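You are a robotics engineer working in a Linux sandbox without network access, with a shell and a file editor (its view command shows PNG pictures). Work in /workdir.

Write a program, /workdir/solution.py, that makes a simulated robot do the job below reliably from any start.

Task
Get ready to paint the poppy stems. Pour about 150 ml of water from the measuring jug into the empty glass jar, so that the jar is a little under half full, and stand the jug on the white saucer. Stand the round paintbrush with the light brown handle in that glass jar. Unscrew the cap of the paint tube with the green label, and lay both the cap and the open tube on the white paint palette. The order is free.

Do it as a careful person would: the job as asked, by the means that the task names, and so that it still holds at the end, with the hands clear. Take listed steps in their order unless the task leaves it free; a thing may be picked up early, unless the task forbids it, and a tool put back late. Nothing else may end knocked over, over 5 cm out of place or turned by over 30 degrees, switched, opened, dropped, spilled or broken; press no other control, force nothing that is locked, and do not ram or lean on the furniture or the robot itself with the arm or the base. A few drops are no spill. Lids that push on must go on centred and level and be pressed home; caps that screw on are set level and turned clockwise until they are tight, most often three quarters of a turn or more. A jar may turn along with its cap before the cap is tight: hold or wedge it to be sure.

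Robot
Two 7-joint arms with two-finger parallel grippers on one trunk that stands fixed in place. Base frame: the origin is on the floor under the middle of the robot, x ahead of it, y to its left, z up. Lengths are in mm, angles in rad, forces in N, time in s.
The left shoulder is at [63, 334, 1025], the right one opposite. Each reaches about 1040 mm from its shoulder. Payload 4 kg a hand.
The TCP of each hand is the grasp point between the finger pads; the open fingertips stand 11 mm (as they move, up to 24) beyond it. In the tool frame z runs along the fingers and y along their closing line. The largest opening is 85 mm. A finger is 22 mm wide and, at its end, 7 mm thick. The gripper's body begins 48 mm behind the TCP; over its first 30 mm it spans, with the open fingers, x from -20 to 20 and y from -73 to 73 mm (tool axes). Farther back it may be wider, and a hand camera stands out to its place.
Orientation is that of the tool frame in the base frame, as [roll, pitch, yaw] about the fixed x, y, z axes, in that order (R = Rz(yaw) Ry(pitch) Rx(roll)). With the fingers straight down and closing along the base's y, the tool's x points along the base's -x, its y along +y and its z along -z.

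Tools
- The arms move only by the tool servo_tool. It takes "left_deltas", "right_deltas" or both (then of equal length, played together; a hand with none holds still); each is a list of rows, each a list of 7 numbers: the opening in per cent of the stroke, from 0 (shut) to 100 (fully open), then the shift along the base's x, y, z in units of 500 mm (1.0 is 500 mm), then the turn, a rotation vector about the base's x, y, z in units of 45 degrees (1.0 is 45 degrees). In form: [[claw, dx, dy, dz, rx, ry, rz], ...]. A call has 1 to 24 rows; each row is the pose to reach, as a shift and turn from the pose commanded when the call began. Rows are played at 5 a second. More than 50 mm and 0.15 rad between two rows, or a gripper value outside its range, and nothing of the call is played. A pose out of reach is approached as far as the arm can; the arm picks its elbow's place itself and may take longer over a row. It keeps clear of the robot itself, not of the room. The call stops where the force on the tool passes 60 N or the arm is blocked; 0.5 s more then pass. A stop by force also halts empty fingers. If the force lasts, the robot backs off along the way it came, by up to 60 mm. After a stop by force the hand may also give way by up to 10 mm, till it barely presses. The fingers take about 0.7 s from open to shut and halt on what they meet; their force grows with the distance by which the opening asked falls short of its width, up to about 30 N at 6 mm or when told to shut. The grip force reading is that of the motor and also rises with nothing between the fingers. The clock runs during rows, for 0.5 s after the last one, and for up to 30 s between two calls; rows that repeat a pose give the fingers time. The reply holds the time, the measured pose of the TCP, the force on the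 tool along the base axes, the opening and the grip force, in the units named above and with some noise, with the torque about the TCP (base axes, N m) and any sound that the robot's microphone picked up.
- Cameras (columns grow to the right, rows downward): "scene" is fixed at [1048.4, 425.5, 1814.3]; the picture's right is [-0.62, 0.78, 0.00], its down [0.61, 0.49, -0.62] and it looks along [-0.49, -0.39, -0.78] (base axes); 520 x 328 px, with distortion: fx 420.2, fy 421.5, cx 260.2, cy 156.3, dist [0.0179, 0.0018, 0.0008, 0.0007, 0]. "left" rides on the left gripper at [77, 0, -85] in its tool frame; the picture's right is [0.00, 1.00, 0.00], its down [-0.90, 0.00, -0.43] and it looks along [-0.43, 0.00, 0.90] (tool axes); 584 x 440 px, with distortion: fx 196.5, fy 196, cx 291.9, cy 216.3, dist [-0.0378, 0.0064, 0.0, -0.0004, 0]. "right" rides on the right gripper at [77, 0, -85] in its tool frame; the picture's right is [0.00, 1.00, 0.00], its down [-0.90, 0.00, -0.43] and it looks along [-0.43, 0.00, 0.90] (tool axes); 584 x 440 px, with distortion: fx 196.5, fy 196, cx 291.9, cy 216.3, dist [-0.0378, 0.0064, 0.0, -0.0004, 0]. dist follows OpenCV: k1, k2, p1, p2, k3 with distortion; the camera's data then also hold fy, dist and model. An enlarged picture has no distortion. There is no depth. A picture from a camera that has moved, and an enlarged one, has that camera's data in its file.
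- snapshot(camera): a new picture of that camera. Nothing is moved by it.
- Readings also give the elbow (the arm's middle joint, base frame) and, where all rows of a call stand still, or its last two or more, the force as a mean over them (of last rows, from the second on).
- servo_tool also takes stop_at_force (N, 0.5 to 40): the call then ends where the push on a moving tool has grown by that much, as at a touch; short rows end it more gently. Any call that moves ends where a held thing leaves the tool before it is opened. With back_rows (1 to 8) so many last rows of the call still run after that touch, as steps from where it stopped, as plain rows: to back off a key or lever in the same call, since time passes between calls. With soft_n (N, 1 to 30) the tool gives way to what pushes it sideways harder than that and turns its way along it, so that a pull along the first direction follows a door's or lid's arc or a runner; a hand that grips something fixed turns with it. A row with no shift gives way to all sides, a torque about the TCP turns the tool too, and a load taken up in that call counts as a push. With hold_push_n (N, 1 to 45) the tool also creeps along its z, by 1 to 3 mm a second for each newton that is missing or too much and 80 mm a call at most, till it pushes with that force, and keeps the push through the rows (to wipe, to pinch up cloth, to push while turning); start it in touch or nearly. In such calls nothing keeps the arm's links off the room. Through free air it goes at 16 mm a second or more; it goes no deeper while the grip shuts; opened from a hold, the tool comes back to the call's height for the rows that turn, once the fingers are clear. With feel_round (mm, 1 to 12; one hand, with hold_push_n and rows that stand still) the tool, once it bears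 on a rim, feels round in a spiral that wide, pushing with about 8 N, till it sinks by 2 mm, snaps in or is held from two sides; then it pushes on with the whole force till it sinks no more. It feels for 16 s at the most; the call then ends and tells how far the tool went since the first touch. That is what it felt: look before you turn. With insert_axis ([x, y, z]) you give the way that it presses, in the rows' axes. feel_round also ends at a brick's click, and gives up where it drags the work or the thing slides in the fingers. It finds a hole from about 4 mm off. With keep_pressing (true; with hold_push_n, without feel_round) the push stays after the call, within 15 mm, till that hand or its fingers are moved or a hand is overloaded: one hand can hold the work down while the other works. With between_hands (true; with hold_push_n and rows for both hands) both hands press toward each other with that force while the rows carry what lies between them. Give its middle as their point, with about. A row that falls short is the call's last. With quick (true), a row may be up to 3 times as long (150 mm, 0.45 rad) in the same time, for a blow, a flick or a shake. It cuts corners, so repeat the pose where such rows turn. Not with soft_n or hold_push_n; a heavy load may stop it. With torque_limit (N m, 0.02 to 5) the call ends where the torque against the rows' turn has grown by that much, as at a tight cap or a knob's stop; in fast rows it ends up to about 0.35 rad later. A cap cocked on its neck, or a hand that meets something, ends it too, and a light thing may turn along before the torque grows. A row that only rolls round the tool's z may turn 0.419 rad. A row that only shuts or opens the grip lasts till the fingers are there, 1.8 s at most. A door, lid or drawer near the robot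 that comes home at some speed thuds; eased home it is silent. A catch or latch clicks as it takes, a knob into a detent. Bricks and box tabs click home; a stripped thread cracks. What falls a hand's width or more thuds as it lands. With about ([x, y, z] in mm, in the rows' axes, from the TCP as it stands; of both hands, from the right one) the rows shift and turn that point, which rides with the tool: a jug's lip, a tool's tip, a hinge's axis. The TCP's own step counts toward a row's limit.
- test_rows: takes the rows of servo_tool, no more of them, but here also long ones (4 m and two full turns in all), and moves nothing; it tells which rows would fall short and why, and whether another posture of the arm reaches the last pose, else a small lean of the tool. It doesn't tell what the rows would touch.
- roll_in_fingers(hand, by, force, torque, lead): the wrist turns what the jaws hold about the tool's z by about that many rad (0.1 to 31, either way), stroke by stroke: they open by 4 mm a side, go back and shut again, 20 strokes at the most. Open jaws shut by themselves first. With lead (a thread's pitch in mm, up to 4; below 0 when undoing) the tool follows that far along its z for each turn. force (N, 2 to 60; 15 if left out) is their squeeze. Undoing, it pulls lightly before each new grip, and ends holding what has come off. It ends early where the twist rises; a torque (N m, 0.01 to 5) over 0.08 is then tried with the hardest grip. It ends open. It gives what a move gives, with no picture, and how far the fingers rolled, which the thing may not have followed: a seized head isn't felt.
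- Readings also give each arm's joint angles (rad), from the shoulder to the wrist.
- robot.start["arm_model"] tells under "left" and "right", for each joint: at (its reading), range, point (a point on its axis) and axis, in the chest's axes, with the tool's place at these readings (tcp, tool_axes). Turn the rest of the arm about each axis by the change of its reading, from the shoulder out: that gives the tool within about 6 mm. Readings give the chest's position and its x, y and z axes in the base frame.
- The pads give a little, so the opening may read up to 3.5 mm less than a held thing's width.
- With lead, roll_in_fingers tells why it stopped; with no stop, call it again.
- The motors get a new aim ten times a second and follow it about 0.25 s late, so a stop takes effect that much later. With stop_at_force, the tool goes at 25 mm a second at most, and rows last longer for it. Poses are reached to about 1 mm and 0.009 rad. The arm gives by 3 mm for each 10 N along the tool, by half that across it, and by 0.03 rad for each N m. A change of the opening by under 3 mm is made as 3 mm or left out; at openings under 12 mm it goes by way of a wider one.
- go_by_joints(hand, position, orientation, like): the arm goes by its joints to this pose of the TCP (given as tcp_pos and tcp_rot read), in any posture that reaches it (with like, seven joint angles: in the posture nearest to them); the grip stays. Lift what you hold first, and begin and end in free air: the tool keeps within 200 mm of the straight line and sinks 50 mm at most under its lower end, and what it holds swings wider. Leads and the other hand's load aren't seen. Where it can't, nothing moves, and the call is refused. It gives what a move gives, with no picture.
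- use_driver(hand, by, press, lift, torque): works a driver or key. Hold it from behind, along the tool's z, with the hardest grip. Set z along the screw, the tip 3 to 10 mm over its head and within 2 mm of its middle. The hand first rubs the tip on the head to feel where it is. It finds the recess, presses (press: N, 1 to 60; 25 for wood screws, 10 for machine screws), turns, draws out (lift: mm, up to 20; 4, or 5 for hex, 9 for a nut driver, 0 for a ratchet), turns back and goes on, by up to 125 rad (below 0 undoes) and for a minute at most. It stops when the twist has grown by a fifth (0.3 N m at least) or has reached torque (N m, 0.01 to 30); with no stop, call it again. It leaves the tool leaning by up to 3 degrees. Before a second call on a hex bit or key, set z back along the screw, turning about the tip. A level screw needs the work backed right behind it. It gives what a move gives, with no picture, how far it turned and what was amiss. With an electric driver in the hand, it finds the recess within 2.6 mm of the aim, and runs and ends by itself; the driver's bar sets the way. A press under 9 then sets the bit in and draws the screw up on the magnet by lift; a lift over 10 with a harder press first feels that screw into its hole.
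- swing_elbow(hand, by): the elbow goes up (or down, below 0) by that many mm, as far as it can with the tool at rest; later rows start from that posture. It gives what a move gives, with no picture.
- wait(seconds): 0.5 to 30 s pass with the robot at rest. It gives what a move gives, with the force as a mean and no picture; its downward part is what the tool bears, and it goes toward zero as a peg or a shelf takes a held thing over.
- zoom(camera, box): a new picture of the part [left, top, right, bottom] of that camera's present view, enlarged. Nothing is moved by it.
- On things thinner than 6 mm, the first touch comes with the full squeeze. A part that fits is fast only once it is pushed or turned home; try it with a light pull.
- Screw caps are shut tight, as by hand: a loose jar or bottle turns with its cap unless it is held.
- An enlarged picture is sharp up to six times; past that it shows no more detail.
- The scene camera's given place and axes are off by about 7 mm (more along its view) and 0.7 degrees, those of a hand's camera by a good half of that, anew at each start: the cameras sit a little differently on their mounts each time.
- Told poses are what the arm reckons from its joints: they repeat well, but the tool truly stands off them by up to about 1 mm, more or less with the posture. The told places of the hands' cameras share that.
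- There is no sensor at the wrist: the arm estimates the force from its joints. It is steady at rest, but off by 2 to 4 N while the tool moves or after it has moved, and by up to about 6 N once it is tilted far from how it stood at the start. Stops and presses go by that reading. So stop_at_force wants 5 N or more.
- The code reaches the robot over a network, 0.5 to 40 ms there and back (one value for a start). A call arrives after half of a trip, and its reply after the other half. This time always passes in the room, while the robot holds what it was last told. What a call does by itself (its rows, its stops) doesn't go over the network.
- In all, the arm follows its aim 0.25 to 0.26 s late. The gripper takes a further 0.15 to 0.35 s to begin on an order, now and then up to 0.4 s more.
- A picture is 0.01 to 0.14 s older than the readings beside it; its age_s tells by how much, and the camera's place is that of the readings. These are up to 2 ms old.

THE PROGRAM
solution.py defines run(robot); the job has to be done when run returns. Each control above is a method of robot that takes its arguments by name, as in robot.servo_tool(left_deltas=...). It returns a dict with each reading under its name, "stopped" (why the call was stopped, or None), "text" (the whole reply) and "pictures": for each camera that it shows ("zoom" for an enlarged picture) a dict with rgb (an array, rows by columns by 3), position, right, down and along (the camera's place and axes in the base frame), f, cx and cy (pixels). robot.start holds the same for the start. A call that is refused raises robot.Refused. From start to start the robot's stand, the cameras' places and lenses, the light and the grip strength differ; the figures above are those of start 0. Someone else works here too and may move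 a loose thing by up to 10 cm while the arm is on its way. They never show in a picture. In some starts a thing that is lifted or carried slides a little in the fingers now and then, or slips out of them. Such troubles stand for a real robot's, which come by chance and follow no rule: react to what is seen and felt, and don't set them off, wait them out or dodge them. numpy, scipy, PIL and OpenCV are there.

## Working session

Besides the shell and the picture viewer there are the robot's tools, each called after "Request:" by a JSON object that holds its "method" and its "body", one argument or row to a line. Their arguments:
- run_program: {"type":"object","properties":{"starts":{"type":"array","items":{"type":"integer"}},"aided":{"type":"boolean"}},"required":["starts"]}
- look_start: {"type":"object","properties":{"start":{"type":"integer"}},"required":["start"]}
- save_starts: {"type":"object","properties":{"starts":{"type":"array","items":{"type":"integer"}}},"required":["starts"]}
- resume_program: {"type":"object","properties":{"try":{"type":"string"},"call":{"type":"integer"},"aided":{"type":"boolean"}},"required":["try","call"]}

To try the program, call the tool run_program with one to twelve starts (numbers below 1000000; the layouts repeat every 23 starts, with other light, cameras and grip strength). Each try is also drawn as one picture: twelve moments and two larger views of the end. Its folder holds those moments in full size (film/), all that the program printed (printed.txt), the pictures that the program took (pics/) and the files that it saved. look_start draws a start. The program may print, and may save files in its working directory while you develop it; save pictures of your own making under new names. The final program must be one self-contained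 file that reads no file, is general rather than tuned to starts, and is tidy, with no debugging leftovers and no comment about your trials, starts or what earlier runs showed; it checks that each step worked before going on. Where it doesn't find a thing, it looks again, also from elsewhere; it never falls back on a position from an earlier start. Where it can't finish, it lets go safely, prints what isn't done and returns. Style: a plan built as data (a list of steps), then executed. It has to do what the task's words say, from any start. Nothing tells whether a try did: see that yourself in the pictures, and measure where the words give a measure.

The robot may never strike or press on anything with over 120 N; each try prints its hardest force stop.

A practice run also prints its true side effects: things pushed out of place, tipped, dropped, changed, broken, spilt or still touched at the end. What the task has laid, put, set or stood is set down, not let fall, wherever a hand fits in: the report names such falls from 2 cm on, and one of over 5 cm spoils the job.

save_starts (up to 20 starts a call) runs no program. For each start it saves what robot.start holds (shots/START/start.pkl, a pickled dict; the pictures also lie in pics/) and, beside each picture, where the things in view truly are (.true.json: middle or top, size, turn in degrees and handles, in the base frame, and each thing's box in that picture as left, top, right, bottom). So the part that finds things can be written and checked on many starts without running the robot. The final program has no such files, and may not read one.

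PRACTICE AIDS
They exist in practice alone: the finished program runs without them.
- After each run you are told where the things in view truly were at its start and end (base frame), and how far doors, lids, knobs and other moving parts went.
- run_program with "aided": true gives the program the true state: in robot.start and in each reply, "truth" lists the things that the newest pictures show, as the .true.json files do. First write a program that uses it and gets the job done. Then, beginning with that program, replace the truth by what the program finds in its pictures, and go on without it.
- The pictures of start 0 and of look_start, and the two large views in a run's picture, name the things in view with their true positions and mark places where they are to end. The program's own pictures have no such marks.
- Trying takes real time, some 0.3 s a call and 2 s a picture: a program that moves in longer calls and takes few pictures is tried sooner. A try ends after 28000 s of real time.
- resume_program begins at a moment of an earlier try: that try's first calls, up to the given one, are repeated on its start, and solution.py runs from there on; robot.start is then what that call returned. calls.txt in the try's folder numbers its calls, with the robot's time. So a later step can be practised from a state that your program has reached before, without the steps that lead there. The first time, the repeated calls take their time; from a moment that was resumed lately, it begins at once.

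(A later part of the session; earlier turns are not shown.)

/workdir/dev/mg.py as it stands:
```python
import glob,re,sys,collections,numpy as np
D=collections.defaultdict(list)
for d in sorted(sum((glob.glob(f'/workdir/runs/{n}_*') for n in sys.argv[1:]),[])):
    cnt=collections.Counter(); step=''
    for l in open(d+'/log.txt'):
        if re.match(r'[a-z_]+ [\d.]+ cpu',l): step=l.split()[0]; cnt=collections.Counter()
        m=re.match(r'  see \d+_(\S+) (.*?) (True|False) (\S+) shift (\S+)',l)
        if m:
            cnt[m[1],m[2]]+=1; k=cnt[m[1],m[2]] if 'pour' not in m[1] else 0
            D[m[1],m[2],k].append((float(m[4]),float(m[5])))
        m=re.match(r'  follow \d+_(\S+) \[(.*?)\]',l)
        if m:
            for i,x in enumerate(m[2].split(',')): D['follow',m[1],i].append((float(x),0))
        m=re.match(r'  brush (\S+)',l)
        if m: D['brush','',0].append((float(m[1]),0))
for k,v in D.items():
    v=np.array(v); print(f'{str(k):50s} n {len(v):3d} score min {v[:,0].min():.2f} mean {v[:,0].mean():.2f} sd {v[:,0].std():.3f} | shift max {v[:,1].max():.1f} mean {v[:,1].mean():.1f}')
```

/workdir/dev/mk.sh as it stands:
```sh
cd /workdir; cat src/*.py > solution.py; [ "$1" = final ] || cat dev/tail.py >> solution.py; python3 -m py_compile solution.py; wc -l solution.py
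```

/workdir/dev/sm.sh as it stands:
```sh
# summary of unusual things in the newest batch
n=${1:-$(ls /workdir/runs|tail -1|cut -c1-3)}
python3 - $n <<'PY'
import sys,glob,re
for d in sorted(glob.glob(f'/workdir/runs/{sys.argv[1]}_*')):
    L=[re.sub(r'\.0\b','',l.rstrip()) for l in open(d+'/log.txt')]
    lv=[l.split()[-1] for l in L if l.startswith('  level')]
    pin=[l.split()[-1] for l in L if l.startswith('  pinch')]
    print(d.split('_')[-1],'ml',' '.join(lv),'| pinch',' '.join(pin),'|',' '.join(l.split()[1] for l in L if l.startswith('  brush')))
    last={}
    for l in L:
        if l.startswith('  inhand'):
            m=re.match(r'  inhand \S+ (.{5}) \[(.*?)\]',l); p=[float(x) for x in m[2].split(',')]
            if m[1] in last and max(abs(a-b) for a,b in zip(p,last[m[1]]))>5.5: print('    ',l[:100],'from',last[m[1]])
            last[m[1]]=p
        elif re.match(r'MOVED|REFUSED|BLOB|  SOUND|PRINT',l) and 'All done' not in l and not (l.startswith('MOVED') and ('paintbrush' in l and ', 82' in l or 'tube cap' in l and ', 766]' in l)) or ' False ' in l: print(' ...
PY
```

```bash
cd /workdir; bash dev/sm.sh 054; python3 dev/mg.py 054; grep -h "roll\|follow.*unscrew" runs/054_*/log.txt | cut -c1-170
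```

```text
start63 ml 0 19.24 55.8 103.91 148.17 | pinch 3.8 0 3.7 5.2 | 0.56
       inhand 376.8  tube [-17, -0, 12] z 768 -36 87 gap 19.5 4.3 from [-20.0, -0.0, 21.0]
start64 ml 0 13.47 59.65 107.76 146.24 | pinch 0.6 1.1 4.1 | 0.54
       inhand 137.2 g jug [-0, -60, 49] z 892 -83 49 gap 48.7 27 from [-0.0, -61.0, 42.0]
       inhand 198.1 g jug [0, -59, 57] z 851 -175 1 gap 48.4 26.5 from [-0.0, -60.0, 49.0]
start65 ml 0 11.55 53.88 105.83 142.39 157.79 | pinch 2.9 0 5.1 | 0.55
start66 ml 0 21.17 63.5 103.91 148.17 | pinch 0.4 3.4 0 6 | 0.54
start67 ml 0 11.55 53.88 101.98 150.09 | pinch 3.2 4.1 | 0.56
     MOVED 117.2 measuring jug [530, -295, 822] -90 -> [531, -298, 823] -90 0 tcp [443, 434, 1100] [530, -360, 864]
start68 ml 0 13.47 48.11 98.14 144.32 | pinch 2.6 4.1 | 0.55
start69 ml 0 11.55 51.95 103.91 148.17 | pinch 3.3 4.3 | 0.56
start70 ml 0 0 48.11 94.29 150.09 | pinch 2.9 3.5 5 | 0.54
       inhand 374.4  tube [-16, 1, 11] z 768 -37 87 gap 19.6 4.3 from [-17.0, 0.0, 17.0]
start71 ml 0 9.62 57.73 96.21 148.17 | pinch 0 4.1 | 0.55
       inhand 204.8 g jug [2, -59, 51] z 850 137 2 gap 48.4 26.6 from [-1.0, -61.0, 42.0]
start72 ml 0 13.47 51.95 98.14 148.17 | pinch 2.4 3.9 | 0.55
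start73 ml 0 19.24 53.88 103.91 140.47 157.79 | pinch 4.9 | 0.57
start74 ml 0 9.62 46.18 100.06 144.32 | pinch 4.2 | 0.54
('find_saucer_r', 'saucer', 1)                     n  12 score min 0.68 mean 0.70 sd 0.011 | shift max 2.4 mean 1.6
('take_jug_r', 'glass jar', 1)                     n  12 score min 0.76 mean 0.77 sd 0.009 | shift max 1.3 mean 0.5
('take_jug_r', 'measuring jug', 1)                 n  12 score min 0.37 mean 0.44 sd 0.031 | shift max 1.8 mean 1.2
('take_jug_r', 'measuring jug', 2)                 n  12 score min 0.42 mean 0.47 sd 0.024 | shift max 2.1 mean 1.3
('follow', 'take_jug_r', 0)                        n  12 score min 0.58 mean 0.62 sd 0.022 | shift max 0.0 mean 0.0
('bring_jug_to_jar_l', 'glass jar', 1)             n  12 score min 0.72 mean 0.75 sd 0.017 | shift max 4.3 mean 2.4
('bring_jug_to_jar_l', 'glass jar', 2)             n  12 score min 0.74 mean 0.77 sd 0.014 | shift max 4.4 mean 2.3
('follow', 'bring_jug_to_jar_r', 0)                n  12 score min 0.49 mean 0.53 sd 0.025 | shift max 0.0 mean 0.0
('pour_l', 'glass jar', 0)                         n  62 score min 0.71 mean 0.75 sd 0.017 | shift max 4.6 mean 2.3
('follow', 'pour_r', 0)                            n  50 score min 0.41 mean 0.49 sd 0.035 | shift max 0.0 mean 0.0
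('follow', 'stand_jug_r', 0)                       n  12 score min 0.54 mean 0.59 sd 0.030 | shift max 0.0 mean 0.0
('stand_jug_r', 'saucer', 1)                       n  12 score min 0.79 mean 0.80 sd 0.009 | shift max 2.0 mean 1.1
('check_jug_r', 'measuring jug', 1)                n  24 score min 0.37 mean 0.46 sd 0.045 | shift max 4.1 mean 1.1
('take_tube_r', 'paint tube', 1)                   n  12 score min 0.67 mean 0.69 sd 0.014 | shift max 1.5 mean 1.1
('take_tube_r', 'paint tube', 2)                   n  12 score min 0.68 mean 0.70 sd 0.012 | shift max 1.5 mean 1.1
('follow', 'unscrew_cap_r', 0)                     n  12 score min -0.31 mean 0.30 sd 0.288 | shift max 0.0 mean 0.0
('follow', 'unscrew_cap_r', 1)                     n  12 score min -0.06 mean 0.17 sd 0.158 | shift max 0.0 mean 0.0
('lay_cap_l', 'palette', 1)                        n  12 score min 0.32 mean 0.40 sd 0.035 | shift max 3.8 mean 2.4
('lay_cap_l', 'palette', 2)                        n  12 score min 0.20 mean 0.25 sd 0.029 | shift max 3.2 mean 1.6
('check_cap_l', 'cap', 1)                          n  24 score min 0.68 mean 0.79 sd 0.056 | shift max 4.0 mean 1.8
('check_cap_l', 'palette', 1)                      n  24 score min 0.33 mean 0.41 sd 0.032 | shift max 1.5 mean 0.4
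('lay_tube_l', 'palette', 1)                       n  12 score min 0.34 mean 0.41 sd 0.032 | shift max 1.1 mean 0.3
('lay_tube_r', 'palette', 1)                       n  12 score min 0.29 mean 0.35 sd 0.031 | shift max 3.5 mean 1.7
('check_tube_l', 'paint tube', 1)                  n  24 score min 0.64 mean 0.67 sd 0.014 | shift max 6.0 mean 1.9
('check_tube_l', 'palette', 1)                     n  24 score min 0.33 mean 0.41 sd 0.035 | shift max 1.3 mean 0.5
('take_brush_r', 'paintbrush', 1)                  n  12 score min 0.69 mean 0.70 sd 0.007 | shift max 2.1 mean 1.6
('take_brush_r', 'paintbrush', 2)                  n  12 score min 0.67 mean 0.68 sd 0.006 | shift max 3.2 mean 2.0
('stand_brush_r', 'glass jar', 1)                  n  12 score min 0.75 mean 0.77 sd 0.012 | shift max 0.7 mean 0.3
('stand_brush_l', 'glass jar', 1)                  n  12 score min 0.78 mean 0.79 sd 0.011 | shift max 4.2 mean 2.0
('follow', 'stand_brush_l', 0)                     n  12 score min 0.27 mean 0.38 sd 0.046 | shift max 0.0 mean 0.0
('stand_brush_l', 'glass jar', 2)                  n  12 score min 0.78 mean 0.80 sd 0.011 | shift max 4.1 mean 2.0
('check_brush_r', 'glass jar', 1)                  n  12 score min 0.72 mean 0.75 sd 0.015 | shift max 0.6 mean 0.3
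('brush', '', 0)                                   n  12 score min 0.54 mean 0.55 sd 0.010 | shift max 0.0 mean 0.0
  follow 037_unscrew_cap_r [-0.31, 0.46] [-0.31, 0.46] tcp [8.0, 0.0, 28.0] err [0.7 0.8 2.9] was [0.7 0.8 2.9] tilt 31.7/55
  roll ]|fingers rolled: -11.345|strokes: 4|stopped: it has come off its thread and is still held gaps 12.4 19.1 4.3
  follow 037_unscrew_cap_r [0.49, 0.34] [0.49, 0.34] tcp [9.0, -0.0, 27.0] err [-0.7  0.6  2.8] was [-0.7  0.6  2.8] tilt 32.0/55
  roll ]|fingers rolled: -11.345|strokes: 4|stopped: it has come off its thread and is still held gaps 12.5 19.7 3.3
  follow 040_unscrew_cap_r [0.6, 0.07] [0.6, 0.07] tcp [8.0, -1.0, 29.0] err [-0.6 -1.4  1.4] was [-0.6 -1.4  1.4] tilt 32.0/55
  roll ]|fingers rolled: -11.345|strokes: 4|stopped: it has come off its thread and is still held gaps 12.3 20.1 5.5
  follow 037_unscrew_cap_r [-0.13, 0.01] [-0.13, 0.01] tcp [8.0, 0.0, 28.0] err [-0.2  1.7  2.5] was [-0.2  1.7  2.5] tilt 32.1/55
  roll ]|fingers rolled: -11.345|strokes: 4|stopped: it has come off its thread and is still held gaps 12.4 19.6 5.8
  follow 037_unscrew_cap_r [0.44, -0.06] [0.44, -0.06] tcp [9.0, -1.0, 28.0] err [-0.9 -1.2  1. ] was [-0.9 -1.2  1. ] tilt 32.1/55
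  roll ]|fingers rolled: -11.345|strokes: 4|stopped: it has come off its thread and is still held gaps 12.4 19.6 4.0
  follow 037_unscrew_cap_r [0.38, 0.09] [0.38, 0.09] tcp [9.0, -0.0, 28.0] err [-0.1 -1.2  1.4] was [-0.1 -1.2  1.4] tilt 31.9/55
  roll ]|fingers rolled: -11.345|strokes: 4|stopped: it has come off its thread and is still held gaps 12.4 20.1 3.6
  follow 037_unscrew_cap_r [0.37, 0.1] [0.37, 0.1] tcp [9.0, -0.0, 28.0] err [ 0.1 -1.6  1.1] was [ 0.1 -1.6  1.1] tilt 32.1/55
  roll ]|fingers rolled: -11.345|strokes: 4|stopped: it has come off its thread and is still held gaps 12.2 20.2 3.9
  follow 037_unscrew_cap_r [0.09, 0.13] [0.09, 0.13] tcp [9.0, -1.0, 29.0] err [-1.4  1.   1.2] was [-1.4  1.   1.2] tilt 31.9/55
  roll ]|fingers rolled: -11.345|strokes: 4|stopped: it has come off its thread and is still held gaps 12.3 19.6 4.6
  follow 037_unscrew_cap_r [0.57, 0.12] [0.57, 0.12] tcp [9.0, -1.0, 28.0] err [-0.3  0.5  3. ] was [-0.3  0.5  3. ] tilt 32.4/54
  roll ]|fingers rolled: -11.345|strokes: 4|stopped: it has come off its thread and is still held gaps 12.3 19.6 3.4
  follow 037_unscrew_cap_r [0.49, 0.09] [0.49, 0.09] tcp [8.0, -1.0, 29.0] err [-0.8 -0.3  1.9] was [-0.8 -0.3  1.9] tilt 31.9/55
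  roll ]|fingers rolled: -11.345|strokes: 4|stopped: it has come off its thread and is still held gaps 12.4 20.1 3.6
  follow 040_unscrew_cap_r [0.03, 0.32] [0.03, 0.32] tcp [8.0, -0.0, 27.0] err [-0.3 -0.6  1.1] was [-0.3 -0.6  1.1] tilt 32.3/54
  roll ]|fingers rolled: -11.345|strokes: 4|stopped: it has come off its thread and is still held gaps 12.4 20.0 4.6
  follow 037_unscrew_cap_r [0.54, 0.4] [0.54, 0.4] tcp [9.0, -0.0, 28.0] err [ 1.2 -0.5  1.4] was [ 1.2 -0.5  1.4] tilt 32.0/54
  roll ]|fingers rolled: -11.345|strokes: 4|stopped: it has come off its thread and is still held gaps 12.2 19.7 3.2
```

```bash
cd /workdir; cat src/g_water.py src/d_calib.py
```

```text
# ---------------------------------------------------------------- the steps: looking round

def look_round(studio):
    views = studio.first_views
    if views:
        studio.offset = 20 * heading(azimuth(studio.offset) + 135)
    for hand in (studio.left, studio.right):
        views[hand], middle = studio.survey(hand)
        hand.mount_error, table = calibrate(views[hand], middle)
    studio.table = table
    for thing in (studio.jug, studio.jar, studio.saucer, studio.tube, studio.brush, studio.palette):
        hand = studio.left if thing is studio.palette else studio.right
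        for score, guess in locate(views[hand], thing.shape, table)[:1]:
            if score > thing.shape.least / 2:
                thing.at = guess


def find_saucer(studio):
    studio.find(studio.saucer, studio.right)


# ---------------------------------------------------------------- the steps: water

WANTED = 150
FILL_DOUBT = 40       # by how much the jug's fill may be misjudged
POUR_TOWARD, WATCH_TOWARD = 100, (-35, -55)
CARRY_HEIGHT = 36
# One finger goes inside the jug's wall, the other outside its handle.
JUG_GRASP, JUG_GAP = hand_down((-77.5, 0, 112), -90), 49


def take_jug(studio):
    hand, jug = studio.right, studio.jug
    if hand.has(jug):
        return
    put_back(studio, hand)
    studio.rest(studio.left)
    studio.find(studio.jar, hand)
    view = studio.find(jug, hand)
    jug.at = JUG_TOP.best(view, jug.at @ turn(np.arange(0, 360, 1.5)[:, None] * Z), 2)
    if studio.in_jug is None:
        studio.in_jug = jug_volume(jug_level(view, jug.at))
    level = level_in_jug(studio.in_jug)
    jug.shape = jug_shape(level)
    jug.at = fit([(view, jug.shape)], jug.at, jug.shape.spread(1.5))
    grasp = studio.reach_for(jug, hand, JUG_GRASP, 66, 110, jug_from_handle(level))
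    if hand.move(grasp, speed=25, touch=10):
        raise Failed("a finger met the jug's rim")
    hand.grip(0)
    if abs(hand.gap - JUG_GAP) > 3:
        raise Failed(f"the fingers closed to {hand.gap} mm, not on the jug's wall and handle")
    studio.lift(hand, jug, CARRY_HEIGHT)
    follow_jug(hand)


def follow_jug(hand):
    """See how the jug hangs in the fingers; if it hangs low and could be set down, it has to be taken anew."""
    view = hand.look(carry(hand.held, JUG_HEIGHT * Z), 400)
    hand.follow([(view, jug_from(hand.seen_from(hand.held)))], (1.5, 1, 4, 1.5, 1.5, 1), slides=(0, 10, 20, 30))
    if inverse(hand.hold)[2, 3] > JUG_GRASP[2, 3] + 14 and hand.held[2, 2] > 0.95:
        hand.secure = False
        raise Failed("the jug has slid down in the fingers")


def carry_jug(studio, goal):
    """Move the upright jug to the goal pose; it goes over the jar only if it can't pass it."""
    hand = studio.right
    start = hand.held
    shift, spin = difference(start, goal)
    shares = np.linspace(0, 1, int(max(np.linalg.norm(shift) / 14, np.linalg.norm(spin) / 4)) + 3)
    way = [pose(place(start) + s * shift) @ turn(s * spin) @ pose(axes=start[:3, :3])
           for s in shares ** 2 * (3 - 2 * shares)]
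    room = min(apart(carry(jug, point), place(studio.jar.at)) - radius
               for jug in way for point, radius in ((0 * X, 54), (-90 * X, 15)))
    rise = (JAR_HEIGHT + 15 - CARRY_HEIGHT) * Z * (room < JAR_RADIUS + 5)
    if rise.any():
        hand.shift(rise, speed=60)
    hand.servo([pose(rise) @ jug @ inverse(hand.hold) for jug in way])
    hand.move(goal @ inverse(hand.hold), speed=60)
    hand.check_load()


def pouring(studio, tilt):
    """The jug's pose at this tilt: its lip comes over the jar's mouth and sinks as it tilts."""
    ahead = np.interp(tilt, [0, 30, 48], [-52, -30, -8])
    over = np.interp(tilt, [0, 30, 48, 60], [JUG_HEIGHT + CARRY_HEIGHT - JAR_HEIGHT, 47, 26, 18])
    return (pose(place(studio.jar.at)) @ turn(POUR_TOWARD * Z) @ pose((ahead, 0, JAR_HEIGHT + over))
            @ turn(tilt * Y) @ pose((-JUG_SPOUT, 0, -JUG_HEIGHT)))


def tilt_jug(studio, end, speed):
    hand = studio.right
    start = np.degrees(np.arccos(min(1, hand.held[2, 2])))
    tilts = np.linspace(start, end, int(abs(end - start) / speed / ROW_TIME) + 2)[1:]
    hand.servo([pouring(studio, tilt) @ inverse(hand.hold) for tilt in tilts])


def watch_jar(studio, height=50, distance=260, toward=WATCH_TOWARD[0]):
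    """Put the left camera where it sees the jar from the side; tell whether the jar is still there."""
    hand = studio.left
    studio.travel(hand, hand.facing(place(studio.jar.at) + height * Z, distance, toward, 52, toward))
    return sees_jar(studio, hand)


def sees_jar(studio, hand):
    return studio.still_there(studio.jar, hand, jar_from(hand.seen_from(studio.jar.at)), within=9)


def bring_jug_to_jar(studio):
    if not watch_jar(studio):
        studio.find(studio.jar, studio.left)
    carry_jug(studio, pouring(studio, 0))
    if not watch_jar(studio):
        raise Failed("the jar is not seen in front of the jug")
    follow_jug(studio.right)


def read_jar(studio):
    """Note how much water the jar holds; only a little may pass unseen."""
    for toward in WATCH_TOWARD:
        if not watch_jar(studio, toward=toward):
            raise Failed("the jar is no longer under the jug's lip")
        level = jar_level(studio.left.picture(JAR, studio.jar.at), studio.jar.at)
        if level is not None:
            studio.in_jar = jar_volume(level)
        if level is not None or studio.in_jar < 50:
            return
    raise Failed("no water is seen in the jar")


def pour(studio):
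    """Pour in small portions, and read the level in the jar after each."""
    total = studio.in_jug + studio.in_jar
    kept = studio.in_jug + FILL_DOUBT     # what the jug should hold after a portion
    try:
        tilt_jug(studio, tilt_to_retain(kept + 110), 10)
        for _ in range(10):
            read_jar(studio)
            if studio.in_jar > WANTED - 7:
                return
            follow_jug(studio.right)
            kept -= min(0.8 * (WANTED - studio.in_jar) + 2, 50)
            tilt = tilt_to_retain(kept)
            tilt_jug(studio, tilt, 3)
            studio.link.call("wait", seconds=2.5)
            tilt_jug(studio, tilt - 4, 4)
            studio.link.call("wait", seconds=1.5)
            studio.in_jar = max(studio.in_jar, total - kept - FILL_DOUBT)
        raise Failed(f"the jar holds only {studio.in_jar:.0f} ml")
    finally:
        studio.in_jug = total - studio.in_jar
        studio.jug.shape = jug_shape(level_in_jug(studio.in_jug))
        tilt_jug(studio, 0, 10)


def stand_jug(studio):
    hand, saucer = studio.right, studio.saucer
    studio.rest(studio.left)
    follow_jug(hand)
    for toward in (-45, -25, -5):
        over = pose(place(saucer.at) + CARRY_HEIGHT * Z) @ turn(toward * Z)
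        if hand.postures(over @ inverse(hand.hold)):
            break
    carry_jug(studio, over)
    if not studio.still_there(saucer, hand, saucer_from(hand.seen_from(saucer.at)), share=1, within=8):
        put_back(studio, hand)
        studio.find(saucer, hand)
        raise Failed("the saucer was not under the jug")
    studio.set_down(hand, CARRY_HEIGHT - SAUCER_FLOOR, studio.table + SAUCER_FLOOR, 66)


def check_jug(studio):
    studio.find(studio.jug, studio.right)
    if apart(place(studio.jug.at), place(studio.saucer.at)) > 15:
        raise Failed("the jug does not stand in the middle of the saucer")


# ---------------------------------------------------------------- camera calibration

def match_texture(views, centre, step=0.9, patch=13, reach=26):
    """The pixels (marks x views x 2, NaN where unseen) of marks on and near the table top."""
    points = grid(centre, 270, step)
    edge = patch + reach
    maps, valid = [], []
    for view in views:
        grey = view.sample(points)[..., 0]
        seen = np.isfinite(grey)
        grey = np.where(seen, grey, np.nanmedian(grey))
        maps.append(cv2.GaussianBlur(grey, (0, 0), 0.8) - cv2.GaussianBlur(grey, (0, 0), 6))
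        valid.append(cv2.erode(seen.astype(np.uint8), np.ones((31, 31))))
    shared = np.pad((np.sum(valid, 0) >= 3)[edge:-edge, edge:-edge], edge)
    marks = []
    for first, own in enumerate(maps):
        corners = cv2.goodFeaturesToTrack(own.clip(-0.15, 0.15), 120, 0.01, 16,
                                          mask=valid[first] * shared, blockSize=11)
        for x, y in [] if corners is None else corners[:, 0].astype(int):
            template = own[y - patch:y + patch + 1, x - patch:x + patch + 1]
            mark = np.full((len(views), 2), np.nan)
            for k, other in enumerate(maps):
                window = other[y - edge:y + edge + 1, x - edge:x + edge + 1]
                shift = peak(cv2.matchTemplate(window, template, cv2.TM_CCOEFF_NORMED))
                if shift is not None and valid[k][y + int(shift[1]), x + int(shift[0])]:
                    mark[k] = views[k].project(points[y, x] + np.r_[shift * step, 0])
            if np.isfinite(mark[:, 0]).sum() >= 3:
                marks.append(mark)
    return np.array(marks).reshape(-1, len(views), 2)


def peak(match):
    """How far a clear, sharp peak lies from the middle of a correlation map, or None."""
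    j, i = np.unravel_index(match.argmax(), match.shape)
    if match[j, i] < 0.8 or min(i, j) == 0 or max(i, j) == len(match) - 1:
        return None
    c = match[j - 1:j + 2, i - 1:i + 2]
    slope = np.array([c[1, 2] - c[1, 0], c[2, 1] - c[0, 1]]) / 2
    twist = (c[0, 0] + c[2, 2] - c[0, 2] - c[2, 0]) / 4
    bend = np.array([[c[1, 0] + c[1, 2] - 2 * c[1, 1], twist],
                     [twist, c[0, 1] + c[2, 1] - 2 * c[1, 1]]])
    if np.linalg.eigvalsh(bend)[1] > -0.01:
        return None
    return np.array([i, j]) - len(match) // 2 - np.linalg.solve(bend, slope)


def triangulate(views, marks):
    """Where the marks are, and by how much their rays miss them."""
    seen = np.isfinite(marks[..., 0])
    rays = np.stack([v.rays(np.nan_to_num(marks[:, k])) for k, v in enumerate(views)], 1)
    origins = np.array([place(v.camera) for v in views])
    across = (np.eye(3) - rays[..., None] * rays[..., None, :]) * seen[..., None, None]
    points = np.linalg.solve(across.sum(1), np.einsum("nkij,kj->ni", across, origins)[..., None])[..., 0]
    misses = np.einsum("nkij,nkj->nki", across, points[:, None] - origins)
    return points, misses.reshape(len(marks), -1)


def calibrate(views, centre):
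    """How the camera that took these views truly sits on its hand, and the table's height."""
    marks = match_texture(views, centre)
    if len(marks) < 30:
        raise Failed("too little of the table is in view")

    def misses(error):
        for view in views:
            view.correct(error)
        return triangulate(views, marks)[1]

    error = np.zeros(6)
    for scale in (4, 2, 1, 0.5, 0.4, 0.4):
        weights = 1 / np.hypot(1, np.linalg.norm(misses(error), axis=1, keepdims=True) / scale) ** 2
        error = least_squares(lambda e: np.r_[(misses(e) * weights).ravel(), e * np.repeat([0.02, 0.1], 3)],
                              error, max_nfev=3).x
    good = np.linalg.norm(misses(error), axis=1) < 1.2
    if good.sum() < 20:
        raise Failed("the views of the table don't agree")
    heights = np.sort(triangulate(views, marks)[0][good, 2])
    crowd = (abs(heights[:, None] - heights) < 1.5).sum(1)
    lowest = heights[crowd >= crowd.max() / 3][0]
    return error, float(np.median(heights[abs(heights - lowest - 1) < 2.5]))
```

```bash
cd /workdir; bash dev/mk.sh final; python3 -m py_compile solution.py && echo ok; cp solution.py dev/final_v2.py; grep -n "truth\|open(\|pickle\|DEV\|start 0\|trial" solution.py; tail -22 solution.py; ls runs | cut -d_ -f2 | sort -u | sed 's/start//' | sort -n | tr '\n' ' '
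```

```text
1385 solution.py
ok
    try:
        studio.recover()
    except Failed as trouble:
        print(f"recover: {trouble}")
    return False


def carry_out(job, studio):
    return any(attempt(job.steps + job.check, studio) for _ in range(ATTEMPTS))


def run(robot):
    studio, missed = Studio(robot), []
    for job in PLAN:
        if set(job.needs) & set(missed) or not carry_out(job, studio):
            missed.append(job.goal)
    for job in PLAN[:-1]:
        if job.goal not in missed and not attempt(job.check, studio) and not carry_out(job, studio):
            missed.append(job.goal)
    if not carry_out(CLOSING, studio):
        missed.append(CLOSING.goal)
    print("Not done: " + "; ".join(missed) if missed else "All done.")
0 1 2 3 4 5 6 7 8 9 10 11 12 13 14 15 16 17 18 19 20 21 22 23 24 25 26 27 28 29 30 31 40 41 42 43 44 45 46 47 48 49 50 51 52 53 54 55 56 57 58 59 60 61 62 63 64 65 66 67 68 69 70 71 72 73 74 1001 2002 3003 4004 5005 6006 7007 8008 9009 10010 11011 12012 
```

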